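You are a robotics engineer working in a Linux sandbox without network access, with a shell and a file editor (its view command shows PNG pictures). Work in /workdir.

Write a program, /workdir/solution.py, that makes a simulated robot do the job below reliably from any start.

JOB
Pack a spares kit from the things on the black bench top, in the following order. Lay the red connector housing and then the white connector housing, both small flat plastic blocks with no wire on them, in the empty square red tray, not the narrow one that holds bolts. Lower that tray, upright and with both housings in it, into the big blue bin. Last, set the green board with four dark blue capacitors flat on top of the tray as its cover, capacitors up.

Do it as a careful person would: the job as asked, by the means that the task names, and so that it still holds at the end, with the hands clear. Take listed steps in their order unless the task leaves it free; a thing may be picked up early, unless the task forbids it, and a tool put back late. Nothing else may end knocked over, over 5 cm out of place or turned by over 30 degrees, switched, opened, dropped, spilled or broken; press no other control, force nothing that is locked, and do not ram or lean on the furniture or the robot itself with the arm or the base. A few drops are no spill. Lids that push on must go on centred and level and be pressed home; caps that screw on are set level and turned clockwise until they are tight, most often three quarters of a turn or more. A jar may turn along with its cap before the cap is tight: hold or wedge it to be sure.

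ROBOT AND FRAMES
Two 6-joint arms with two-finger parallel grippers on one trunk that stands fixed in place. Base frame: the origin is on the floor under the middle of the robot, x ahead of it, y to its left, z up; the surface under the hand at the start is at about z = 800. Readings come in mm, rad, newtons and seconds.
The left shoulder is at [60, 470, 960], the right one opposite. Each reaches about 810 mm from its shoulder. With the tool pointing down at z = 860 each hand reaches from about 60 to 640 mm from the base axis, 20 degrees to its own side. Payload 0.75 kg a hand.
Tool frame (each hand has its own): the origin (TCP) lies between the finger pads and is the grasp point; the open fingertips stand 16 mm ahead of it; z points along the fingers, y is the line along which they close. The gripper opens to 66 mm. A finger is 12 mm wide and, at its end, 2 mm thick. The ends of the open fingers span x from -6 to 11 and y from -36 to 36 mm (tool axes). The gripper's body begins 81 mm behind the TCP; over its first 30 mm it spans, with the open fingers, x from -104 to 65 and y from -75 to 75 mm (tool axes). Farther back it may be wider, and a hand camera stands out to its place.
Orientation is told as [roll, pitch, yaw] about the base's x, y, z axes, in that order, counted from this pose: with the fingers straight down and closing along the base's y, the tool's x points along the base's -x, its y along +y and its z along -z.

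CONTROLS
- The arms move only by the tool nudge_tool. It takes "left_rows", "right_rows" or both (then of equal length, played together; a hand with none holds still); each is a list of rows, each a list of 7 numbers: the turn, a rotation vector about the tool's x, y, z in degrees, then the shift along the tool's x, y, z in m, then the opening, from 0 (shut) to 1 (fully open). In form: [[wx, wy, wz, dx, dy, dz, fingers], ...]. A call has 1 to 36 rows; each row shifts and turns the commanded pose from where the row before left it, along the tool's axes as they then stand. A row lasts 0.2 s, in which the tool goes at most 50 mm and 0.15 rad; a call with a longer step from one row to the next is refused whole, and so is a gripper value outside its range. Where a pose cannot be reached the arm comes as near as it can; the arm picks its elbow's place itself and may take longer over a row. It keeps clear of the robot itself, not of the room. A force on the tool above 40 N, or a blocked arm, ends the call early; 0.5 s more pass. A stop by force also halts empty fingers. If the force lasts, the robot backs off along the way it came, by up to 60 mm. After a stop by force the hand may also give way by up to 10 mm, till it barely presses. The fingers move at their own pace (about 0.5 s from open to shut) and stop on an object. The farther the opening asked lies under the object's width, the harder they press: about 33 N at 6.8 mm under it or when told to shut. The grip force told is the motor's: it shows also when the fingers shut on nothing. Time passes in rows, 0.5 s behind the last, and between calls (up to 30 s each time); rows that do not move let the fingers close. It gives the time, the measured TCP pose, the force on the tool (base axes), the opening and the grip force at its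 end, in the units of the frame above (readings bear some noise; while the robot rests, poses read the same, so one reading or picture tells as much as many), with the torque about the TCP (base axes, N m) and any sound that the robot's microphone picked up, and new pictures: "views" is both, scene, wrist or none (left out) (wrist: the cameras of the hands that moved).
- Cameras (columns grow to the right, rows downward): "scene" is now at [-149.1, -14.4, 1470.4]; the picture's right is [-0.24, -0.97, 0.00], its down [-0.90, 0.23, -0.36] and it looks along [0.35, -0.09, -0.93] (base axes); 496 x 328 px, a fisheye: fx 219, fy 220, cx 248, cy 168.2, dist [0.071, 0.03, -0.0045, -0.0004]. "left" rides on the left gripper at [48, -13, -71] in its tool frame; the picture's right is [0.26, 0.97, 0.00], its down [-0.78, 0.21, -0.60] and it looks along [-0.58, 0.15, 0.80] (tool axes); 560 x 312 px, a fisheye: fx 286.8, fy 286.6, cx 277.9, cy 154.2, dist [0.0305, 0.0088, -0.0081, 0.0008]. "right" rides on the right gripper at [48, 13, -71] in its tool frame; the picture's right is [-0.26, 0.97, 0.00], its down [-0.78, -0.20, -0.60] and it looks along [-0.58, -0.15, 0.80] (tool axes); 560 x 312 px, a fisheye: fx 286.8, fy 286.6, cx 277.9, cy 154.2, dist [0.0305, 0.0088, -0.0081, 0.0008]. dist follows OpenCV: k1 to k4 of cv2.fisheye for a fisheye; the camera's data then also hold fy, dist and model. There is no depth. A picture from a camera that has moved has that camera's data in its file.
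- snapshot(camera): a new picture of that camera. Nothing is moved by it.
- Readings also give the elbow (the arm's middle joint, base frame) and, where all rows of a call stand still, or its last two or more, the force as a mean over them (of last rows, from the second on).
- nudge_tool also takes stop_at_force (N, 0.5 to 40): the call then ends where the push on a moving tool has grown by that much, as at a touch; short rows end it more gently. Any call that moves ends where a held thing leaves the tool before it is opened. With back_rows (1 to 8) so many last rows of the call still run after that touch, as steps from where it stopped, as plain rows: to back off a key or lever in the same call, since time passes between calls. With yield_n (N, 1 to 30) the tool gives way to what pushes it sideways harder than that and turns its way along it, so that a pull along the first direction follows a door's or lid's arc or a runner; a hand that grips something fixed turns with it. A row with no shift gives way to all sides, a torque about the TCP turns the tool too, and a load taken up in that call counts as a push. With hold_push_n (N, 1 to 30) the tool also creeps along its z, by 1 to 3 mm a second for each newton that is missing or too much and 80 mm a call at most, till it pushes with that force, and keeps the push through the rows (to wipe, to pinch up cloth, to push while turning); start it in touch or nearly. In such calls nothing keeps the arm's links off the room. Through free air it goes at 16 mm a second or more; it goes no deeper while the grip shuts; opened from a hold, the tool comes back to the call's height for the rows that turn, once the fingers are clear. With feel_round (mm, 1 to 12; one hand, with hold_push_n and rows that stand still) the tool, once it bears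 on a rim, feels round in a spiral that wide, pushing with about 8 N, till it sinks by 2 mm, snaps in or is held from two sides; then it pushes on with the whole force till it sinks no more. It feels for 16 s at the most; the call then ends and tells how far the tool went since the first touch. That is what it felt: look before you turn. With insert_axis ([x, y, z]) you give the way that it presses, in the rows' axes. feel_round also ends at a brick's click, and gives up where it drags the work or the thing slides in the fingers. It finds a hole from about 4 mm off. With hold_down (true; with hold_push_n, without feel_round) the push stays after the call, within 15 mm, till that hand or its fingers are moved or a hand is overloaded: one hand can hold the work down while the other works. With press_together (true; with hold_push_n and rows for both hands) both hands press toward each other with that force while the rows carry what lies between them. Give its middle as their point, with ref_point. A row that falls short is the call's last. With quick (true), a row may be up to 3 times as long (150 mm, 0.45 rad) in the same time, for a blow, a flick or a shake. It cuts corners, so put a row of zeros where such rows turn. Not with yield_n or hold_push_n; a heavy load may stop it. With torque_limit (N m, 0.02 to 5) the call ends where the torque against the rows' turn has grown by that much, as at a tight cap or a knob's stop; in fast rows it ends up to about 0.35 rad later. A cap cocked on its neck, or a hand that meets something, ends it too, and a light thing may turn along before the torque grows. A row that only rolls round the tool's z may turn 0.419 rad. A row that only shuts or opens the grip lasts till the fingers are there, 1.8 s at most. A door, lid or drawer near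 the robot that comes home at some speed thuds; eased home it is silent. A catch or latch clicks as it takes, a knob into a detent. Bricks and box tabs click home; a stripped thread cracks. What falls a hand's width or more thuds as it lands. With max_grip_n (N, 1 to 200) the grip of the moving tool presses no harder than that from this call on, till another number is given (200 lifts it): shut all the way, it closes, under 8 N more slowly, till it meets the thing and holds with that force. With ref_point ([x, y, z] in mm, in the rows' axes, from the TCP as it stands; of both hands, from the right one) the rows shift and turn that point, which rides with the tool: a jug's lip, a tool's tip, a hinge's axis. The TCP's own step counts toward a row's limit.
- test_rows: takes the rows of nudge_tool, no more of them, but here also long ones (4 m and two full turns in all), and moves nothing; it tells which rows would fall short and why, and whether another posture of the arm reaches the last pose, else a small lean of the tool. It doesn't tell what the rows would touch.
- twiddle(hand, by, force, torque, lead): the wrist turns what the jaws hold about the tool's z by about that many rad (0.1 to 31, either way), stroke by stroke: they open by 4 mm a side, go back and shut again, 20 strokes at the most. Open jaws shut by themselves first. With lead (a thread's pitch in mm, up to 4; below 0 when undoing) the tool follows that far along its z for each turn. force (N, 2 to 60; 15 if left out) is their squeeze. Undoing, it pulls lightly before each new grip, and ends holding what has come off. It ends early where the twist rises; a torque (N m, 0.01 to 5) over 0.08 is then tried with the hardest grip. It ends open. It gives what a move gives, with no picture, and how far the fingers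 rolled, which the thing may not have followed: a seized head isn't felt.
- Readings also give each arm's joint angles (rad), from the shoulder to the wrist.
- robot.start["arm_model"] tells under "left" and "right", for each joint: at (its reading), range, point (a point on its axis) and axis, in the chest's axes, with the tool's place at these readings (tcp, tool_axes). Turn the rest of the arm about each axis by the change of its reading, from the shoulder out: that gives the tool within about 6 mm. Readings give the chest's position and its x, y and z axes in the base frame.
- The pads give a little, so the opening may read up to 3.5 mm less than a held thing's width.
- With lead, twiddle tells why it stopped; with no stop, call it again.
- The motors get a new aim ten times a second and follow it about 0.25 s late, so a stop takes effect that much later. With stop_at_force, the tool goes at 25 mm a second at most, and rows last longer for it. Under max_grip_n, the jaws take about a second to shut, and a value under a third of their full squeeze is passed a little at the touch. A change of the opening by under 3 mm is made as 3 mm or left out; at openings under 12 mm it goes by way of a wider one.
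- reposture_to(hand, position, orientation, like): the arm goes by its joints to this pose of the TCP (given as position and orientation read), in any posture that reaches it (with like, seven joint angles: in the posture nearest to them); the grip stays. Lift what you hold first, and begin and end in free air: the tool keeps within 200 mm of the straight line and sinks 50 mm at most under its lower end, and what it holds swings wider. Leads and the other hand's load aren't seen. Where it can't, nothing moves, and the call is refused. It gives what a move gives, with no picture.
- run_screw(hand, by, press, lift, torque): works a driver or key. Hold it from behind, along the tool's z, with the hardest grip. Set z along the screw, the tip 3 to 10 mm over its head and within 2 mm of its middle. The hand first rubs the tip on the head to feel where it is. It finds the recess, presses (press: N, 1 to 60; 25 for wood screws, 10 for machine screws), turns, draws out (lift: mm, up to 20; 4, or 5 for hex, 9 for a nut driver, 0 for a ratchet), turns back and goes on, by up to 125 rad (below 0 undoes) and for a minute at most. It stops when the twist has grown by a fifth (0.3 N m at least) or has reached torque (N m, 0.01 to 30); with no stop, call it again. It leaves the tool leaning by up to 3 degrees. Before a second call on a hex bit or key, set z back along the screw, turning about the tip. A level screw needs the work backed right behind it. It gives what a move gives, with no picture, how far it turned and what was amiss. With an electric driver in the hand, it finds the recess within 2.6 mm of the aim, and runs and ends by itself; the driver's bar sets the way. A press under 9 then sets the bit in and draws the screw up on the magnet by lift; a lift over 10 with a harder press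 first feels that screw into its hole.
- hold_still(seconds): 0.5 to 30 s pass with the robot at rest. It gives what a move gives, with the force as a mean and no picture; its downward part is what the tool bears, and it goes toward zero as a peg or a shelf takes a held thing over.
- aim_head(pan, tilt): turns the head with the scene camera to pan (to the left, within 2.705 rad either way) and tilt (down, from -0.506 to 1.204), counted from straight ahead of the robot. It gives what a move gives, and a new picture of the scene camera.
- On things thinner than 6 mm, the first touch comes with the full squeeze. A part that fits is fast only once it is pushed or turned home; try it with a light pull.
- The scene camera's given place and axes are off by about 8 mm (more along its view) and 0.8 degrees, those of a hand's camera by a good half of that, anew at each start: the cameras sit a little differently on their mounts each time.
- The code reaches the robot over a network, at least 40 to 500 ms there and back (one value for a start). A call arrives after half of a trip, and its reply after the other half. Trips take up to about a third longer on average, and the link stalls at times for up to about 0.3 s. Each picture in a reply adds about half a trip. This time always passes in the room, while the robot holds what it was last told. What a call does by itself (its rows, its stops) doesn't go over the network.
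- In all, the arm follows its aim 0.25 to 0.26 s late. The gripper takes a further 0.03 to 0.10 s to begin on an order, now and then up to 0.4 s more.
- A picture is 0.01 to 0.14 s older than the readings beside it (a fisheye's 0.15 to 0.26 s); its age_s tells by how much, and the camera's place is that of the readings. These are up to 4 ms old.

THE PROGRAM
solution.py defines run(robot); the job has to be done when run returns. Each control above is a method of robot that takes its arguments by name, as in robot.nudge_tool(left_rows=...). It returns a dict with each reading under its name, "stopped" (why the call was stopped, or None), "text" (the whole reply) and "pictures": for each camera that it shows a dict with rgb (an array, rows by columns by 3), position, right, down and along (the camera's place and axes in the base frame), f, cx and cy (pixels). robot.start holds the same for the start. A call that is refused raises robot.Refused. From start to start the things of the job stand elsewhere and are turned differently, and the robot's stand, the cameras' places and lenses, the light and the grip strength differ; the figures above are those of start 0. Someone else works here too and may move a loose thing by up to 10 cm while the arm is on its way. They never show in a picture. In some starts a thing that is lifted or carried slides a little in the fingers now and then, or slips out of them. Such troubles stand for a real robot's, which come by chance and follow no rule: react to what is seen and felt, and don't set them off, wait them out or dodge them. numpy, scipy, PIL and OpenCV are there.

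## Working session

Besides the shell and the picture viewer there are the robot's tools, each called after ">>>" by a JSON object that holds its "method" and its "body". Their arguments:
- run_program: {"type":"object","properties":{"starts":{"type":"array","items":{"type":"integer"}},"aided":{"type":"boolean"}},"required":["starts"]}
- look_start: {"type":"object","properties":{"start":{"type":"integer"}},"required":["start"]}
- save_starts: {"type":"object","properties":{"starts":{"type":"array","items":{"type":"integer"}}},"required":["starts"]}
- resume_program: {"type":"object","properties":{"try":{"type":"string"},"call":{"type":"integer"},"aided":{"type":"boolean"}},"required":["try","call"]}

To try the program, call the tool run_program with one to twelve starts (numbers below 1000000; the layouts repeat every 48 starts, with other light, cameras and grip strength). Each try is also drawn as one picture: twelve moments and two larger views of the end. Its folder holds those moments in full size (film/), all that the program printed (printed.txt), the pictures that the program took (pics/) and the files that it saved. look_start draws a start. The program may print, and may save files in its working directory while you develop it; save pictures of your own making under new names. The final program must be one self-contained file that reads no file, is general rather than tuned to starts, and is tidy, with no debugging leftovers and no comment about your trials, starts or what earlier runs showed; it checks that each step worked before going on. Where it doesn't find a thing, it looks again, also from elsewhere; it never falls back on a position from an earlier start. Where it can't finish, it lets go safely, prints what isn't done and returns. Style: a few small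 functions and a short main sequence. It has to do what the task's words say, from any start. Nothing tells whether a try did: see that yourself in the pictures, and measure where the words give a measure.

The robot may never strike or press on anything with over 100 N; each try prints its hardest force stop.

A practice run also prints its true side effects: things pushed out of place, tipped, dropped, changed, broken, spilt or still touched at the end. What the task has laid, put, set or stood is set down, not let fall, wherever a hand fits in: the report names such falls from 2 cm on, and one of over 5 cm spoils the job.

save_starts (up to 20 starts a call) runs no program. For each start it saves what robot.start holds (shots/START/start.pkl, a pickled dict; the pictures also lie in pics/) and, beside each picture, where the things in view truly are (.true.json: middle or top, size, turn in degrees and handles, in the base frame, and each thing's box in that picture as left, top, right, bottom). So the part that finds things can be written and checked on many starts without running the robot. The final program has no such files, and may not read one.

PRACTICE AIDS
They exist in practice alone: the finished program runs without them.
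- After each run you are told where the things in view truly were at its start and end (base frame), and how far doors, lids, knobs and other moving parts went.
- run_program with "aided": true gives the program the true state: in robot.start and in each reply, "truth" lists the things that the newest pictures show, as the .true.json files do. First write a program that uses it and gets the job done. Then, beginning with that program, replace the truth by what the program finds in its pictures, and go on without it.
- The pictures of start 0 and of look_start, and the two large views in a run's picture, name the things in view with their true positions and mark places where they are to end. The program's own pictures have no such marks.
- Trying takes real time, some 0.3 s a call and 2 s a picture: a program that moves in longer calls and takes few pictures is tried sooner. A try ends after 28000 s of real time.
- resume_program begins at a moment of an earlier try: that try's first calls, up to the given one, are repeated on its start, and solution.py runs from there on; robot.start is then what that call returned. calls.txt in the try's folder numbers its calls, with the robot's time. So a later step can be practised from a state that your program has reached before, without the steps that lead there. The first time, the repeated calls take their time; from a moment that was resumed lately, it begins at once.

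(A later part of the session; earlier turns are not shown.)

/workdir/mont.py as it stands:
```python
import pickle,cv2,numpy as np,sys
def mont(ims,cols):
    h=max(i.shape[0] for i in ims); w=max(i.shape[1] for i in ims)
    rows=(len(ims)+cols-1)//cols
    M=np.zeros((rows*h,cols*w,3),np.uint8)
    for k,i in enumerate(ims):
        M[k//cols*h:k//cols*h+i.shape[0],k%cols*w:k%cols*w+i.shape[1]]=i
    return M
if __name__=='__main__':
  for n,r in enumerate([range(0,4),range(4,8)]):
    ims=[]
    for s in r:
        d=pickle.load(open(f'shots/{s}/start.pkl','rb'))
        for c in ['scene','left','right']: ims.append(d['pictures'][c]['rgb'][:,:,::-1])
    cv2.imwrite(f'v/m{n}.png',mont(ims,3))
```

```bash
cd /workdir; grep -v '^left_\|^right_\|^chest\|^head' runs/007_start4/notes.txt | cut -c1-260
```

```text
  8 reset [ 1.8 -0.4  5. ] 18.4 15.1 ['t: 18.4', 'head pan, tilt: [0.002, 0.852]']
  9 reset [1.3 1.  4.1] 19.3 18.4 ['t: 19.3', 'head pan, tilt: [0.002, 0.852]']
 27 keep 0.0 [0.3 0.9 3.8] [0.4 0.9 4.3] [0.5 0.8 4.7] [0.6 0.8 5. ] [0.3 0.9 5.2]
 32 keep 0.0 [ 2.   2.5 26. ] [ 2.1  2.6 26.3] [ 2.1  2.7 26.2] [ 2.1  2.7 26.1] [ 2.1  2.7 26. ]
 39 keep 0.0 [0.6 0.9 2. ] [0.7 1.  2.3] [0.8 1.1 2.2] [0.9 1.2 2.4] [0.9 1.2 2.6]
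 44 keep 0.0 [0.4 1.5 1.9] [0.4 1.6 2.4] [0.5 1.7 2.7] [0.6 1.8 2.9] [0.5 1.7 3.3]
 51 keep 0.0 [0.9 1.  3.7] [0.9 1.1 4.1] [1.  1.1 4. ] [0.9 1.2 4.3] [0.9 1.3 4.5]
 56 keep 0.0 [0.3 1.7 9.3] [0.4 1.8 9.8] [0.7 1.9 9.9] [ 0.7  2.  10.1] [ 0.7  2.1 10.2]
 63 keep 0.65 [ 1.1  0.5 -1.6] [0.9 0.2 2.7] [0.8 0.3 3.6] [ 0.3 -0.1  3.4] [ 0.8  0.8 11.2]
 68 keep 0.65 [ 2.1  2.3 19.1] [ 1.   1.1 10.3] [1.3 1.5 5.9] [1.1 1.4 5.2] [0.3 0.3 4.8]
 75 keep 0.65 [-0.4  0.4 -2.5] [-0.5  0.1 -1.5] [-0.5  0.3  1.6] [0.9 1.9 2.8] [1.  1.9 2.9]
 80 keep 0.65 [-1.4 -0.7 -2.2] [-0.7  0.5  1.8] [0.2 1.8 2.8] [0.  1.4 2.9] [-0.1  1.3  3. ]
 87 keep 0.65 [-0.6 -0.8 -1.8] [-0.2  0.3  3.2] [0.6 1.1 3.5] [0.5 0.7 2.1] [0.4 0.4 2.2]
 92 keep 0.65 [-1.1  1.1  9.7] [ 0.3  2.1 10.4] [0.9 1.4 9.7] [0.7 1.  9.9] [0.7 1.  9.9]
 95 look left board 0.96 0.93 [440.2 154.2 800. ] -9.4 [ 2.4 -2.1  0. ] 0.4
 97 look left board 0.97 0.66 [439.3 154.8 800. ] -9.0 [ 2.3 -2.   0. ] -0.3
104 settle [  1.7  -2.8 -12.9]/1.4 [-1.6  1.6 -1.3]/0.4 [-0.4 -0.7  2.1]/0.1 [ 0.1 -0.4  2.4]/0.1 [ 1.6 -1.4  2.5]/0.6 [ 1.4 -1.6  2.7]/0.7 [ 1.2 -1.2  2.7]/0.6
105 look left board 0.93 0.67 [439.8 154.5 800. ] -9.0 [ 2.5 -1.9 -0. ] -0.1
113 settle [ 1.3 -0.7 -7.5]/0.6 [-0.7  1.1 -2.7]/0.3 [0.2 0.4 1. ]/0.1 [1.3 0.3 1.8]/0.2 [ 0.8 -0.8  2.1]/0.3 [ 0.8 -1.9  2.4]/0.4 [ 1.4 -1.3  3.3]/0.6
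115 settle [-0.6  0.6 -2.7]/0.4 [-0.1  0.2  0.8]/0.2
115 before ([437.0, 153.0, 825.0], -13.0, 0)
117 shut 59.8 ([438.0, 153.0, 826.0], -12.0, 0)
120 up gap 59.8 ([432.0, 159.0, 844.0], -12.0, 2) [414.1 175.4 860. ] [420.6 169.9 842. ] [-0.2, -0.2, -12.0]
125 look left board 0.94 0.69 [440.9 155.3 800. ] -9.0 [ 2.2 -2.   0. ] -0.5
125 after ([439.0, 154.0, 825.0], -13.0, 0)
127 look left board 0.13 0.37 [310.7 267.8 800.1] -51.5 [ 2.2 -2.   0. ] -0.5
129 settle [-111.   119.3   -3.5]/42.3 [-0.2  1.2 -1.8]/0.9 [0.2 0.3 1. ]/0.4
130 look left board 0.68 0.17 [448.9 237.  800. ] 81.7 [ 1.7 -1.7  0. ] -3.7
138 settle [126.9 -74.3  -5.5]/43.2 [ 2.8 -1.   0.8]/0.3 [ 1.1 -0.4  1.9]/0.1 [0.5 0.  2.2]/0.6 [-0.1  0.6  2.8]/0.3 [ 0.9 -0.2  4.6]/0.5 [ 1.  -0.2  4.6]/0.5
140 settle [-1.4  0.2 -5.7]/0.5 [ 0.3 -0.7  0.4]/0.2
140 before ([439.0, 154.0, 825.0], -13.0, 0)
142 shut 0.0 ([439.0, 154.0, 825.0], -13.0, 0)
145 up gap 0.0 ([439.0, 154.0, 825.0], -13.0, 0) [427.9 221.4 864.1] [433.7 217.6 842. ] [0.7, 0.2, -7.9]
150 Traceback (most recent call last):
  File "solution.py", line 532, in run
    _run(Logged(robot))
    ~~~~^^^^^^^^^^^^^^^
  File "solution.py", line 496, in run
    L.nudge(shift(z=8) @ g); L.nudge(g); L.grip(WIDEST); L.nudge(shift(z=60) @ g); B = look(L, BOARD, B); note('after', tr('capacitor board'))
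                                                                                       ~~~~^^^^^^^^^^^^^
  File "solution.py", line 452, in look
    note('look', arm.side, shape.name, '%.2f %.2f' % (f, vis), P[:3, 3], '%.1f' % np.degrees(yaw_of(P)), np.degrees(rotvec(arm.twist)), '%.1f' % arm.rise)
                                                               ~^^^^^^^
TypeError: 'NoneType' object is not subscriptable
```

```bash
cd /workdir && ls && cat src/a_geom.py src/b_shapes.py
```

```text
D.pkl
an1.py
base.py
cam.py
dbg.py
ex1.py
ex2.py
ex3.py
fingers.py
kin.py
mont.py
mount.pkl
pics
runs
shots
show.py
solution.py
src
start0
t_scene.py
t_wrist.py
tab.py
v
vis0.py
"""Pack a spares kit: two housings into the tray, the tray into the bin, the board on top.

Lengths are in mm, angles in rad, poses are 4 x 4 matrices in the base frame.
A thing's pose has its origin in the middle of its underside.
"""
import itertools

import cv2
import numpy as np
from numpy.linalg import inv, norm
from scipy.optimize import least_squares
from scipy.spatial.transform import Rotation

BENCH = 800.0                           # height of the bench top
BENCH_AREA = ((150, 650), (-560, 560))  # x and y spans in which loose things are sought
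TIP = 16.0                              # fingertips ahead of the TCP
WRIST = 200.0                           # wrist centre behind the TCP
REACH = 590.0                           # shoulder to wrist centre, short of a stretched arm
WIDEST = 66.0                           # full opening of the gripper
DOWN = np.diag([-1.0, 1.0, -1.0, 1.0])  # fingers down, closing along y


class Failed(Exception):
    """A step did not work."""


# ---------------------------------------------------------------- geometry

def shift(x=0.0, y=0.0, z=0.0):
    pose = np.eye(4)
    pose[:3, 3] = x, y, z
    return pose


def turn(x=0.0, y=0.0, z=0.0):
    pose = np.eye(4)
    pose[:3, :3] = Rotation.from_rotvec([x, y, z]).as_matrix()
    return pose


def about(point, rotation):
    return shift(*point) @ rotation @ shift(*-point)


def rotvec(pose):
    return Rotation.from_matrix(pose[:3, :3]).as_rotvec()


def apply(pose, points):
    return np.asarray(points, float) @ pose[:3, :3].T + pose[:3, 3]


def wrap(angle, period=2 * np.pi):
    return (angle + period / 2) % period - period / 2


def lean_of(axis):
    """Rotation vector that takes the vertical onto this axis."""
    side = np.cross([0, 0, 1], axis)
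    return side / (norm(side) + 1e-12) * np.arctan2(norm(side), axis[2])


def yaw_of(pose):
    level = turn(*-lean_of(pose[:3, 2])) @ pose
    return np.arctan2(level[1, 0], level[0, 0])


def apart(a, b):
    """Level distance between two poses."""
    return norm(a[:2, 3] - b[:2, 3])


def ring(length, width, radius, z, centre=(0, 0)):
    """Points round a level rectangle with rounded corners."""
    points = []
    for quarter, corner in enumerate([(1, 1), (-1, 1), (-1, -1), (1, -1)]):
        middle = centre + np.multiply(corner, (length / 2 - radius, width / 2 - radius))
        for angle in (quarter + np.linspace(0, 1, 5 if radius else 1)) * np.pi / 2:
            points.append([*(middle + radius * np.array([np.cos(angle), np.sin(angle)])), z])
    return np.array(points)


def prism(length, width, radius, low, high, centre=(0, 0)):
    return np.vstack([ring(length, width, radius, z, centre) for z in (low, high)])


def both_fingers(points, gap):
    """One finger's points, given from its pad outward, for both sides of the gap."""
    return [(np.array(points, float) + (0, gap / 2, 0)) * (1, side, 1) for side in (1, -1)]


# ---------------------------------------------------------------- what the things look like

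# Each colour is a function of red, green and blue, with the levels for "surely not" and "surely".
COLOURS = {
    "red": (lambda r, g, b: r - g, 15, 45),
    "pink": (lambda r, g, b: r + b - 2 * g, 30, 100),
    "white": (lambda r, g, b: np.minimum(np.minimum(r, g), b), 95, 160),
    "blue": (lambda r, g, b: b - r, 25, 60),
    "green": (lambda r, g, b: g - b / 2, 48, 75),
    "violet": (lambda r, g, b: b - g, 20, 50),
    "lid": (lambda r, g, b: g - b, -50, -20),
    "dark": (lambda r, g, b: -np.clip(np.maximum(np.maximum(r, g), b), 75, 135), -135, -75),
}


class Shape:
    """A thing's model.

    parts: (colour, corner points of a convex body, number of outline samples)
    faces: (colour, level outline, width of the unlike border round it), for the coarse search
    blocks: (centre, half size) of boxes that the hand has to keep clear of
    masts: convex bodies that hide the outline of the first part
    """

    def __init__(self, name, parts, faces=(), blocks=(), masts=(), period=np.pi, lowest=-1.0):
        self.name, self.parts, self.faces, self.blocks = name, parts, faces, blocks
        self.masts, self.period, self.lowest = masts, period, lowest


def housing_shape(name, colour):
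    return Shape(name, [(colour, prism(28, 14, 0, 0, 9), 40)], [(colour, ring(30, 16, 0, 7), 9)],
                 [((0, 0, 4.5), (14, 7, 4.5))])


def walls(length, width, thickness, height):
    along = [((0, side * (width - thickness) / 2, height / 2), (length / 2, thickness / 2, height / 2))
             for side in (1, -1)]
    across = [((side * (length - thickness) / 2, 0, height / 2), (thickness / 2, width / 2, height / 2))
              for side in (1, -1)]
    return along + across


FLOOR, TRAY_HEIGHT, BIN_HEIGHT, BOARD_HEIGHT = 3.0, 22.0, 80.0, 51.0
CAPACITORS = np.array([(-37.6, -4.0), (-38.6, 30.0), (-4.6, -6.0), (-4.6, 29.0)])
CLUSTER = CAPACITORS.mean(axis=0)

RED = housing_shape("red housing", "pink")
WHITE = housing_shape("white housing", "white")
TRAY = Shape("tray",
             [("red", np.vstack([prism(118, 113, 19, 20.5, TRAY_HEIGHT), ring(81, 76, 5, 0)]), 80)],
             [("red", ring(118, 113, 19, TRAY_HEIGHT), 14)], walls(118, 113, 16, TRAY_HEIGHT))
BIN = Shape("bin",
            [("blue", np.vstack([prism(214, 274, 19, 78.5, BIN_HEIGHT), ring(180, 240, 8, 0)]), 100)],
            [("blue", ring(214, 274, 19, BIN_HEIGHT), 20)], walls(214, 274, 14, BIN_HEIGHT))
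BOARD = Shape("board",
              [("green", prism(126, 106, 0, 1, 2.6), 80)]
              + [("lid", ring(22.8, 22.8, 11.4, 50.8, centre), 16) for centre in CAPACITORS],
              [("green", ring(126, 106, 0, 2), 12), ("violet", ring(66, 66, 16, 48, CLUSTER), 12)],
              [((0, 0, 10), (63, 53, 10)), ((*CLUSTER, 25.5), (33, 33, 25.5))],
              [prism(35, 35, 17.5, 2, 52, centre) for centre in CAPACITORS], 2 * np.pi)
THINGS = (RED, WHITE, TRAY, BIN, BOARD)

FINGER_END = [(6, 2, 16), (6, 0, 16), (-3.8, 0, 16), (12.1, 14.9, -14), (-21.5, 4.9, -34)]
FINGER_FRONT = FINGER_END + [(15, 21, -28), (15, 3, -28), (-21.5, 25, -34)]
FINGER_BACK = [(x, y, z) for x in (17, -30) for y, z in ((3, -28), (36, -28), (3, -60), (45, -60))]
FINGERS = Shape("fingers", [("dark", end, 60) for end in both_fingers(FINGER_END, WIDEST)], lowest=-13)
```

```bash
cd /workdir && cat src/c_vision.py src/d_arm.py
```

```text
# ---------------------------------------------------------------- seeing

def camera_pose(picture):
    pose = shift(*picture["position"])
    axes = np.column_stack([picture["right"], picture["down"], picture["along"]])
    pose[:3, :3] = Rotation.from_matrix(axes).as_matrix()
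    return pose


class View:
    """A picture with its camera's pose, and the bodies that block its sight."""

    def __init__(self, picture, camera, screens=()):
        self.picture, self.camera = picture, camera
        self.rgb = cv2.split(cv2.GaussianBlur(picture["rgb"].astype(np.float32), (0, 0), 0.7))
        self.clear = self.uncovered(screens)

    def project(self, points):
        lens = self.picture
        x, y, z = np.moveaxis(apply(inv(self.camera), points), -1, 0)
        off_axis = np.hypot(x, y) + 1e-9
        angle = np.minimum(np.arctan2(off_axis, z), 1.6)
        scale = angle * np.polyval([*lens["dist"][::-1], 1], angle ** 2) / off_axis
        return np.stack([lens["cx"] + lens["f"] * scale * x, lens["cy"] + lens["fy"] * scale * y], -1)

    def uncovered(self, bodies):
        """Mask of the pixels away from these convex bodies and from the picture's edge."""
        mask = np.ones(self.rgb[0].shape, np.float32)
        share = np.linspace(0, 0.5, 3)[:, None, None, None]
        for body in bodies:
            pixels = self.project((body[:, None] * share + body * (1 - share)).reshape(-1, 3))
            cv2.fillConvexPoly(mask, cv2.convexHull(pixels.round().astype(np.int32)), 0)
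        return cv2.erode(mask, np.ones((5, 5), np.uint8), borderValue=0)

    def colour(self, name):
        return COLOURS[name][0](*self.rgb)

    def likeness(self, name):
        """From -1 (not this colour) to 1 (this colour); 0 where the sight is blocked."""
        low, high = COLOURS[name][1:]
        return np.clip(2 * (self.colour(name) - low) / (high - low) - 1, -1, 1) * self.clear


def sample(image, pixels):
    """The image's values at these places, 0 outside it."""
    grid = pixels.reshape(len(pixels), -1, 2).astype(np.float32)
    return cv2.remap(image, grid, None, cv2.INTER_LINEAR).reshape(pixels.shape[:-1])


def stencil(outline, border, yaw, cell):
    """Weights that reward a face's colour inside its outline and punish it in the border."""
    half = int((norm(outline[:, :2], axis=1).max() + border) / cell) + 2
    inside = np.zeros((2 * half + 1,) * 2, np.uint8)
    corners = apply(turn(z=yaw), outline)[:, :2] / cell + half
    cv2.fillConvexPoly(inside, (corners * 16).round().astype(np.int32), 1, shift=4)
    around = (cv2.distanceTransform(1 - inside, cv2.DIST_L2, 3) * cell <= border) & (inside == 0)
    return (inside / inside.sum() - around / around.sum()).astype(np.float32) / 2


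def search(view, shape, area, level, count=1):
    """The best places for a shape that stands at this level, as (score, pose), by colour alone."""
    cell = np.clip(np.ptp(shape.faces[0][1][:, 0]) / 40, 1.5, 5)
    margin = int(norm(shape.faces[0][1][:, :2], axis=1).max() / cell) + 8
    xs, ys = (np.arange(low - margin * cell, high + margin * cell, cell) for low, high in area)
    yaws = np.arange(0, shape.period, np.radians(7.5))
    scores = np.ones((len(yaws), len(ys), len(xs)), np.float32)
    for colour, outline, border in shape.faces:
        ground = np.stack(np.broadcast_arrays(xs, ys[:, None], level + outline[0, 2]), -1)
        plan = sample(view.likeness(colour), view.project(ground))
        for score, yaw in zip(scores, yaws):
            match = cv2.filter2D(plan, -1, stencil(outline, border, yaw, cell), borderType=cv2.BORDER_CONSTANT)
            score *= np.maximum(match, 0) ** (1 / len(shape.faces))
    scores, xs, ys = scores[:, margin:-margin, margin:-margin], xs[margin:-margin], ys[margin:-margin]
    found = []
    for _ in range(count):
        k, j, i = np.unravel_index(scores.argmax(), scores.shape)
        found.append((float(scores[k, j, i]), shift(xs[i], ys[j], level) @ turn(z=yaws[k])))
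        scores[:, np.hypot(xs - xs[i], ys[:, None] - ys[j]) < 30] = -1
    return found


def silhouette(body, eye, count):
    """Evenly spread points on a convex body's outline as seen from the eye, with their tangents."""
    sight = body - eye
    ahead = sight.mean(axis=0) / norm(sight.mean(axis=0))
    right = np.cross(np.eye(3)[np.abs(ahead).argmin()], ahead)
    flat = np.column_stack([sight @ right, sight @ np.cross(ahead, right)]) / (sight @ ahead)[:, None]
    start = cv2.convexHull(1000 * flat.astype(np.float32), returnPoints=False).ravel()
    end = np.roll(start, -1)
    marks = np.r_[0, np.cumsum(norm(flat[end] - flat[start], axis=1))]
    where = np.interp((np.arange(count) + 0.5) / count * marks[-1], marks, np.arange(len(marks)))
    side = where.astype(int)
    tangents = body[end[side]] - body[start[side]]
    return body[start[side]] + tangents * (where - side)[:, None], tangents


def match_edges(view, shape, pose, span):
    """For each outline sample in sight: its point, the edge pixel within span, its normal, its strength."""
    steps = np.arange(-span - 1, span + 1.01, 0.25)
    matches = []
    for index, (colour, body, count) in enumerate(shape.parts):
        points, tangents = silhouette(body, (inv(pose) @ view.camera)[:3, 3], count)
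        pixels = view.project(apply(pose, points))
        normals = (view.project(apply(pose, points + 0.01 * tangents)) - pixels)[:, ::-1] * (1, -1)
        normals /= norm(normals, axis=1, keepdims=True) + 1e-12
        clear = view.clear * view.uncovered([apply(pose, mast) for mast in shape.masts if index == 0])
        lines = pixels[:, None] + normals[:, None] * steps[:, None]
        profiles = sample(view.colour(colour), lines)
        falls = (profiles[:, :-8] - profiles[:, 8:]) * (sample(clear, lines[:, 4:-4]) > 0.99)
        best = (falls * (1 - 0.4 * (steps[4:-4] / (span + 2)) ** 2)).argmax(axis=1)
        edges = pixels + normals * steps[best + 4, None]
        seen = (sample(clear, pixels) > 0.99) & (points[:, 2] > shape.lowest)
        matches.append([column[seen] for column in (points, edges, normals, falls.max(axis=1))])
    return [np.concatenate(column) for column in zip(*matches)]


def fit(view, shape, guess, pivot, spread, spans=(14, 8, 4, 2, 2)):
    """Lay the shape's outline on the picture's edges.

    spread: how far the guess may be off, in tilts about the pivot, in yaw and in shifts.
    Returns the pose, the share of the visible outline that fits and the share that is visible.
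    """
    def posed(change):
        tilt_x, tilt_y, yaw, *step = change * spread
        return about(pivot, turn(tilt_x, tilt_y)) @ shift(*step) @ about(guess[:3, 3], turn(z=yaw)) @ guess

    def misfit(change):
        return ((view.project(apply(posed(change), points)) - edges) * normals).sum(axis=1)

    def cost(change):
        return np.r_[weights * misfit(change), change]

    change = np.zeros(6)
    for span in spans:
        points, edges, normals, strength = match_edges(view, shape, posed(change), span)
        if len(points) < 8:
            return guess, 0.0, 0.0
        for _ in range(3):
            weights = (strength > 10) / np.hypot(max(0.7, span / 4), misfit(change))
            change = least_squares(cost, change, method="lm", max_nfev=20).x
    fitting = (strength > 10) & (np.abs(misfit(change)) < 1.2)
    return posed(change), fitting.mean(), len(points) / sum(part[2] for part in shape.parts)


def locate(view, shape, area, level, pivot, doubt, count=1):
    """Search for a standing shape and fit it. doubt: of the camera's tilt and of its height."""
    spread = np.array([doubt[0], doubt[0], 0.3, 25, 25, doubt[1]])
    best = None, 0.0, 0.0
    for score, place in search(view, shape, area, level, count):
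        if score < 0.12:
            break
        size = np.ptp(view.project(apply(place, shape.faces[0][1])), axis=0).max()
        spans = np.maximum(2, np.round(size * np.array([0.1, 0.06, 0.03, 0.015, 0])))
        for quarter in range(1 if shape in (RED, WHITE) else round(shape.period / (np.pi / 2))):
            tried = fit(view, shape, place @ turn(z=quarter * np.pi / 2), pivot, spread, spans)
            best = max(best, tried, key=lambda result: result[1] * min(result[2], 0.4))
    return best


# ---------------------------------------------------------------- the arms

class Arm:
    """One arm. Its poses are true ones: the readings, corrected by what its camera has seen."""

    def __init__(self, robot, side):
        self.robot, self.side = robot, side
        start = robot.start
        self.shoulder = np.add(start["arm_model"][side]["point"][1], start["chest position"])
        self.twist, self.rise = np.eye(4), 0.0
        self.read(start)
        self.command, self.opening = self.reading, WIDEST
        self.mount = inv(self.reading) @ camera_pose(start["pictures"][side])

    def read(self, reply):
        self.reading = shift(*reply[self.side + "_position"]) @ DOWN
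        orientation = Rotation.from_euler("xyz", reply[self.side + "_orientation"])
        self.reading[:3, :3] = orientation.as_matrix() @ DOWN[:3, :3]
        self.gap, self.joints = reply[self.side + "_finger_gap"], list(reply[self.side + "_joint angles"])

    @property
    def pose(self):
        return shift(z=self.rise) @ about(self.reading[:3, 3], self.twist) @ self.reading

    def as_read(self, pose):
        return shift(z=-self.rise) @ about(pose[:3, 3], inv(self.twist)) @ pose

    def bearing(self, point):
        return np.arctan2(*(point - self.shoulder)[1::-1])

    def posture(self, pose):
        """The wrist's x and y, the TCP's z, the tool's lean, and its yaw from the arm's bearing."""
        wrist, upright = apply(pose, (0, 0, -WRIST)), pose @ DOWN
        yaw = wrap(yaw_of(upright) - self.bearing(wrist))
        return np.r_[wrist[:2], pose[2, 3], lean_of(upright[:3, 2])[:2], yaw]

    def pose_in(self, posture):
        x, y, z, lean_x, lean_y, yaw = posture
        tool = turn(lean_x, lean_y) @ turn(z=yaw + self.bearing(np.array([x, y, 0]))) @ DOWN
        return shift(*(WRIST * tool[:2, 2] + (x, y)), z) @ tool

    def reaches(self, pose):
        pose = self.as_read(pose)
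        stretch = norm(apply(pose, (0, 0, -WRIST)) - self.shoulder)
        return 170 < stretch < REACH and abs(self.posture(pose)[5]) < 2.7

    def play(self, path, **options):
        """Take the commanded pose along the path. Returns the last reply."""
        rows = []
        for before, after in zip([self.command] + path, path):
            step = inv(before) @ after
            rows.append([*np.degrees(rotvec(step)), *(step[:3, 3] / 1000), self.opening / WIDEST])
        for first in range(0, len(rows), 36):
            reply = self.robot.nudge_tool(**{self.side + "_rows": np.array(rows[first:first + 36]).tolist()},
                                          **options)
            self.read(reply)
            if reply["stopped"] or "out of reach" in reply["text"]:
                self.command = self.reading
                raise Failed(f"the {self.side} arm stopped short: {reply['stopped'] or 'out of reach'}")
        self.command = path[-1]
        return reply

    def glide(self, command, pace=1.0):
        """Move the commanded pose smoothly, by way of postures that stay in reach."""
        start, end = self.posture(self.command), self.posture(command)
        for count in itertools.count(1):
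            shares = (1 - np.cos(np.linspace(0, np.pi, count + 1))) / 2
            path = [self.pose_in(start + (end - start) * share) for share in shares]
            steps = [inv(before) @ after for before, after in zip(path, path[1:])]
            if all(norm(step[:3, 3]) < 48 * pace and norm(rotvec(step)) < 0.145 for step in steps):
                return self.play(path[1:])

    def go(self, pose, pace=1.0):
        self.glide(self.as_read(pose), pace)

    def nudge(self, pose, pace=0.3, keep=0.65):
        """Go to a near pose, keeping part of the command's lead over the joints' friction."""
        aim = self.as_read(pose)
        lead = keep * (self.command - self.reading)[:3, 3]
        lead_turn = keep * rotvec(self.command @ inv(self.reading))
        self.glide(shift(*lead) @ about(aim[:3, 3], turn(*lead_turn)) @ aim, pace)

    def reset(self, pose):
        """Go by the joints to a pose in free air; the commanded pose is then known exactly."""
        aim = self.as_read(pose)
        orientation = Rotation.from_matrix((aim @ DOWN)[:3, :3]).as_euler("xyz")
        self.read(self.robot.reposture_to(hand=self.side, position=aim[:3, 3].tolist(),
                                          orientation=orientation.tolist(), like=self.joints))
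        self.command = aim

    def settle(self, pose, within=1.0, tries=7):
        for _ in range(tries):
            error = inv(self.pose) @ pose
            if norm(error[:3, 3]) < within and norm(rotvec(error)) < 0.01 * within:
                break
            self.nudge(pose)

    def grip(self, opening):
        self.opening = opening
        self.play([self.command] * 2)

    def view(self):
        picture = self.play([self.command], views="wrist")["pictures"][self.side]
        fingers = both_fingers(FINGER_FRONT, self.gap) + both_fingers(FINGER_BACK, self.gap)
        return View(picture, self.pose @ self.mount, [apply(self.pose, body) for body in fingers])

    def level(self, seen, level):
        """Correct the readings so that a thing seen standing at this level does so. Returns its pose."""
        upright = turn(*-lean_of(seen[:3, 2]))
        seen = about(self.pose[:3, 3], upright) @ seen
        self.twist, self.rise = upright @ self.twist, self.rise + level - seen[2, 3]
        return shift(z=level - seen[2, 3]) @ seen

    def park(self):
        self.go(shift(*(self.shoulder * (0, 0.85, 0) + (250, 0, 1050))) @ DOWN)

    def calibrate_mount(self):
        """Find where the camera truly sits, from the open fingers against the room's bright wall."""
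        for pitch in (1.1, 1.25, 0.95):
            self.go(shift(380, 0.64 * self.shoulder[1], 1150) @ turn(y=-pitch) @ DOWN)
            view = View(self.view().picture, self.mount)
            fingers, fitting, _ = fit(view, FINGERS, np.eye(4), self.mount[:3, 3],
                                      np.array([0.006, 0.006, 0.006, 6, 6, 8]), (25, 18, 10, 5, 3, 2))
            if fitting > 0.8:
                self.mount = inv(fingers) @ self.mount
                return
        raise Failed(f"the {self.side} camera does not make out its fingers")
```

```bash
cd /workdir && cat ex3.py dbg.py show.py; cat runs/007_start4/notes.txt; ls runs runs/007_start4
```

```text
def look(arm, shape, guess, level=BENCH, doubt=(.03, 4)):
    x, y = guess[:2, 3]
    P, f, vis = locate(arm.view(), shape, ((x - 130, x + 130), (y - 130, y + 130)), level, arm.pose[:3, 3], doubt)
    if f > .6: P = arm.level(P, level)
    note('look', arm.side, shape.name, '%.2f %.2f' % (f, vis), P[:3, 3], '%.1f' % np.degrees(yaw_of(P)), np.degrees(rotvec(arm.twist)), '%.1f' % arm.rise)
    return P
def settle(arm, P, within=1.0):
    o = []
    for _ in range(7):
        e = (P - arm.pose)[:3, 3]; r = norm(rotvec(inv(arm.pose) @ P)); o.append('%s/%.1f' % (e, np.degrees(r)))
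        if norm(e) < within and r < .01 * within: break
        arm.nudge(P)
    note('settle', *o)
def aimed(eye, target):
    z = np.subtract(target, eye); z = z / norm(z); return z
def tr(n):
    t = truth(n); return t['centre'], t['yaw'], t.get('tilt')
def run(robot):
    L, R = Arm(robot, 'left'), Arm(robot, 'right')
    for a in (L, R): a.calibrate_mount(); a.park()
    p = robot.aim_head(pan=0, tilt=.85)['pictures']['scene']; v = View(p, camera_pose(p))
    W = {s: locate(v, s, BENCH_AREA, BENCH, v.camera[:3, 3], (.002, 2), 2)[0] for s in THINGS}
    for a in (L, R):
        a.reset(shift(z=10) @ a.pose); note('reset', (a.command - a.reading)[:3, 3], LOG[-1][2]['t'], LOG[-2][2]['t'], [l for l in LOG[-1][2]['text'].split('\n') if not l.startswith(('left_', 'right_', 'chest'))])
    L.go(shift(330, 130, 1080) @ turn(z=-1.57) @ turn(y=-1.1) @ DOWN)
    for yaw, op in ((0, 66), (0, 0), (1.57, 0)):
        R.opening = op; R.go(shift(330, -130, 1040) @ turn(z=yaw) @ DOWN); R.view(); L.view()
    R.opening = 66; L.park()
    for keep in (0., .65):
        for x, y, yaw in ((420, -30, 0), (300, -50, 1.5), (330, 0, -.5)):
            P = shift(x, y, 900) @ turn(z=yaw) @ DOWN; R.go(shift(z=50) @ P); R.view()
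            for Q in (shift(3, 4, 20) @ P, P):
                o = []
                for i in range(5): R.nudge(Q, keep=keep); o.append(str((Q - R.pose)[:3, 3]))
                note('keep', keep, *o)
    R.park()
    B = W[BOARD]; az = L.bearing(B[:3, 3])
    L.go(shift(*B[:3, 3]) @ turn(z=az) @ shift(-50, 0, 170) @ DOWN); B = look(L, BOARD, B, doubt=(.06, 5))
    for off, depth in ((0, 25), (1.57, 25)):
        def G(B):
            kk = min(range(4), key=lambda k: abs(wrap(yaw_of(B) + k * np.pi / 2 - az - off)))
            return B @ shift(*CLUSTER, 51 - depth + TIP) @ turn(z=kk * np.pi / 2) @ DOWN
        L.go(shift(z=60) @ G(B)); B = look(L, BOARD, B); settle(L, shift(z=40) @ G(B), 2); B = look(L, BOARD, B); g = G(B)
        w = shift(*g[:3, 3]) @ turn(z=1.1) @ shift(-260, 0, 60) @ turn(y=-.6) @ DOWN
        if R.reaches(w): R.go(w)
        settle(L, shift(z=30) @ g); L.nudge(g); settle(L, g)
        note('before', tr('capacitor board')); L.grip(0); L.view(); note('shut', L.gap, tr('capacitor board'))
        L.nudge(shift(z=45) @ L.pose); L.view(); R.view(); note('up gap', L.gap, tr('capacitor board'), L.pose[:3, 3], g[:3, 3], LOG[-1][2]['left_force'])
        L.nudge(shift(z=8) @ g); L.nudge(g); L.grip(WIDEST); L.nudge(shift(z=60) @ g); B = look(L, BOARD, B); note('after', tr('capacitor board'))
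    R.park()
    H = W[RED]; az = L.bearing(H[:3, 3])
    def G(H):
        kk = min(range(2), key=lambda k: abs(wrap(yaw_of(H) + k * np.pi - az)))
        return H @ turn(z=kk * np.pi) @ shift(z=TIP + 2) @ DOWN
    L.go(shift(z=120) @ G(H)); H = look(L, RED, H, doubt=(.01, 2)); L.go(shift(z=50) @ G(H)); H = look(L, RED, H, doubt=(.01, 2)); g = G(H)
    L.opening = 34; settle(L, shift(z=18) @ g); L.nudge(g); settle(L, g); L.view()
    L.grip(0); note('shut', L.gap, truth('connector housing', g[:3, 3])); L.nudge(shift(z=45) @ g); L.view(); note('up', L.gap, truth('connector housing', g[:3, 3]), L.pose[:3, 3])
    L.nudge(shift(z=8) @ g); L.nudge(g); L.grip(24)
    r = robot.nudge_tool(left_rows=[[0, 0, 0, 0, 0, .005, L.opening / 66]] * 6, stop_at_force=8); L.read(r); note(r['text'], L.pose[:3, 3])
    for i in range(3):
        r = robot.nudge_tool(left_rows=[[0, 0, 0, 0, 0, -.015 * (i > 0), L.opening / 66]]); L.read(r); note(L.pose[:3, 3], r['left_force'])

# ---- development harness
import pickle, traceback
np.set_printoptions(suppress=True, precision=1, linewidth=170)
LOG = []
NOTES = []
def note(*a):
    NOTES.append('%3d %s' % (len(LOG) - 1, ' '.join(str(x) for x in a)))
class Logged:
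    def __init__(s, robot):
        s.robot = robot; s.start = robot.start; s.Refused = robot.Refused; LOG.append(('start', {}, robot.start))
    def __getattr__(s, name):
        def call(**k):
            r = getattr(s.robot, name)(**k); LOG.append((name, k, r)); return r
        return call
def truth(name, near=None):
    for n, k, r in LOG[::-1]:
        T = [t for t in r.get('truth', []) if t['name'] == name and 'centre' in t]
        if T:
            return min(T, key=lambda t: 0 if near is None else norm(np.subtract(t['centre'][:2], near[:2])))
_run = run
def run(robot):
    try:
        _run(Logged(robot))
    except Exception:
        note(traceback.format_exc()); print(traceback.format_exc()[-600:])
    finally:
        pickle.dump(LOG, open('log.pkl', 'wb')); open('notes.txt', 'w').write('\n'.join(NOTES) + '\n')
import pickle,sys,cv2,numpy as np
from mont import mont
run=sys.argv[1];L=pickle.load(open(f'runs/{run}/log.pkl','rb'))
ims=[];f=float(sys.argv[3]) if len(sys.argv)>3 else 1
for i in eval(sys.argv[2]):
    for n,p in L[i][2].get('pictures',{}).items():
        im=cv2.resize(p['rgb'][:,:,::-1],None,fx=f,fy=f,interpolation=cv2.INTER_CUBIC if f>1 else cv2.INTER_AREA).copy();cv2.putText(im,f'{i} {n}',(4,14),0,.5,(0,255,255),1);ims.append(im)
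cv2.imwrite('v/a.png',mont(ims,int(sys.argv[4]) if len(sys.argv)>4 else 3))
  8 reset [ 1.8 -0.4  5. ] 18.4 15.1 ['t: 18.4', 'head pan, tilt: [0.002, 0.852]']
  9 reset [1.3 1.  4.1] 19.3 18.4 ['t: 19.3', 'head pan, tilt: [0.002, 0.852]']
 27 keep 0.0 [0.3 0.9 3.8] [0.4 0.9 4.3] [0.5 0.8 4.7] [0.6 0.8 5. ] [0.3 0.9 5.2]
 32 keep 0.0 [ 2.   2.5 26. ] [ 2.1  2.6 26.3] [ 2.1  2.7 26.2] [ 2.1  2.7 26.1] [ 2.1  2.7 26. ]
 39 keep 0.0 [0.6 0.9 2. ] [0.7 1.  2.3] [0.8 1.1 2.2] [0.9 1.2 2.4] [0.9 1.2 2.6]
 44 keep 0.0 [0.4 1.5 1.9] [0.4 1.6 2.4] [0.5 1.7 2.7] [0.6 1.8 2.9] [0.5 1.7 3.3]
 51 keep 0.0 [0.9 1.  3.7] [0.9 1.1 4.1] [1.  1.1 4. ] [0.9 1.2 4.3] [0.9 1.3 4.5]
 56 keep 0.0 [0.3 1.7 9.3] [0.4 1.8 9.8] [0.7 1.9 9.9] [ 0.7  2.  10.1] [ 0.7  2.1 10.2]
 63 keep 0.65 [ 1.1  0.5 -1.6] [0.9 0.2 2.7] [0.8 0.3 3.6] [ 0.3 -0.1  3.4] [ 0.8  0.8 11.2]
 68 keep 0.65 [ 2.1  2.3 19.1] [ 1.   1.1 10.3] [1.3 1.5 5.9] [1.1 1.4 5.2] [0.3 0.3 4.8]
 75 keep 0.65 [-0.4  0.4 -2.5] [-0.5  0.1 -1.5] [-0.5  0.3  1.6] [0.9 1.9 2.8] [1.  1.9 2.9]
 80 keep 0.65 [-1.4 -0.7 -2.2] [-0.7  0.5  1.8] [0.2 1.8 2.8] [0.  1.4 2.9] [-0.1  1.3  3. ]
 87 keep 0.65 [-0.6 -0.8 -1.8] [-0.2  0.3  3.2] [0.6 1.1 3.5] [0.5 0.7 2.1] [0.4 0.4 2.2]
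 92 keep 0.65 [-1.1  1.1  9.7] [ 0.3  2.1 10.4] [0.9 1.4 9.7] [0.7 1.  9.9] [0.7 1.  9.9]
 95 look left board 0.96 0.93 [440.2 154.2 800. ] -9.4 [ 2.4 -2.1  0. ] 0.4
 97 look left board 0.97 0.66 [439.3 154.8 800. ] -9.0 [ 2.3 -2.   0. ] -0.3
104 settle [  1.7  -2.8 -12.9]/1.4 [-1.6  1.6 -1.3]/0.4 [-0.4 -0.7  2.1]/0.1 [ 0.1 -0.4  2.4]/0.1 [ 1.6 -1.4  2.5]/0.6 [ 1.4 -1.6  2.7]/0.7 [ 1.2 -1.2  2.7]/0.6
105 look left board 0.93 0.67 [439.8 154.5 800. ] -9.0 [ 2.5 -1.9 -0. ] -0.1
113 settle [ 1.3 -0.7 -7.5]/0.6 [-0.7  1.1 -2.7]/0.3 [0.2 0.4 1. ]/0.1 [1.3 0.3 1.8]/0.2 [ 0.8 -0.8  2.1]/0.3 [ 0.8 -1.9  2.4]/0.4 [ 1.4 -1.3  3.3]/0.6
115 settle [-0.6  0.6 -2.7]/0.4 [-0.1  0.2  0.8]/0.2
115 before ([437.0, 153.0, 825.0], -13.0, 0)
117 shut 59.8 ([438.0, 153.0, 826.0], -12.0, 0)
120 up gap 59.8 ([432.0, 159.0, 844.0], -12.0, 2) [414.1 175.4 860. ] [420.6 169.9 842. ] [-0.2, -0.2, -12.0]
125 look left board 0.94 0.69 [440.9 155.3 800. ] -9.0 [ 2.2 -2.   0. ] -0.5
125 after ([439.0, 154.0, 825.0], -13.0, 0)
127 look left board 0.13 0.37 [310.7 267.8 800.1] -51.5 [ 2.2 -2.   0. ] -0.5
129 settle [-111.   119.3   -3.5]/42.3 [-0.2  1.2 -1.8]/0.9 [0.2 0.3 1. ]/0.4
130 look left board 0.68 0.17 [448.9 237.  800. ] 81.7 [ 1.7 -1.7  0. ] -3.7
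138 settle [126.9 -74.3  -5.5]/43.2 [ 2.8 -1.   0.8]/0.3 [ 1.1 -0.4  1.9]/0.1 [0.5 0.  2.2]/0.6 [-0.1  0.6  2.8]/0.3 [ 0.9 -0.2  4.6]/0.5 [ 1.  -0.2  4.6]/0.5
140 settle [-1.4  0.2 -5.7]/0.5 [ 0.3 -0.7  0.4]/0.2
140 before ([439.0, 154.0, 825.0], -13.0, 0)
142 shut 0.0 ([439.0, 154.0, 825.0], -13.0, 0)
145 up gap 0.0 ([439.0, 154.0, 825.0], -13.0, 0) [427.9 221.4 864.1] [433.7 217.6 842. ] [0.7, 0.2, -7.9]
150 Traceback (most recent call last):
  File "solution.py", line 532, in run
    _run(Logged(robot))
    ~~~~^^^^^^^^^^^^^^^
  File "solution.py", line 496, in run
    L.nudge(shift(z=8) @ g); L.nudge(g); L.grip(WIDEST); L.nudge(shift(z=60) @ g); B = look(L, BOARD, B); note('after', tr('capacitor board'))
                                                                                       ~~~~^^^^^^^^^^^^^
  File "solution.py", line 452, in look
    note('look', arm.side, shape.name, '%.2f %.2f' % (f, vis), P[:3, 3], '%.1f' % np.degrees(yaw_of(P)), np.degrees(rotvec(arm.twist)), '%.1f' % arm.rise)
                                                               ~^^^^^^^
TypeError: 'NoneType' object is not subscriptable

runs:
002_start1
004_start1
005_start1
005_start10
005_start19
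005_start4
006_start4
007_start4

runs/007_start4:
calls.txt
film
film.png
log.pkl
notes.txt
pics
printed.txt
solution.py
```

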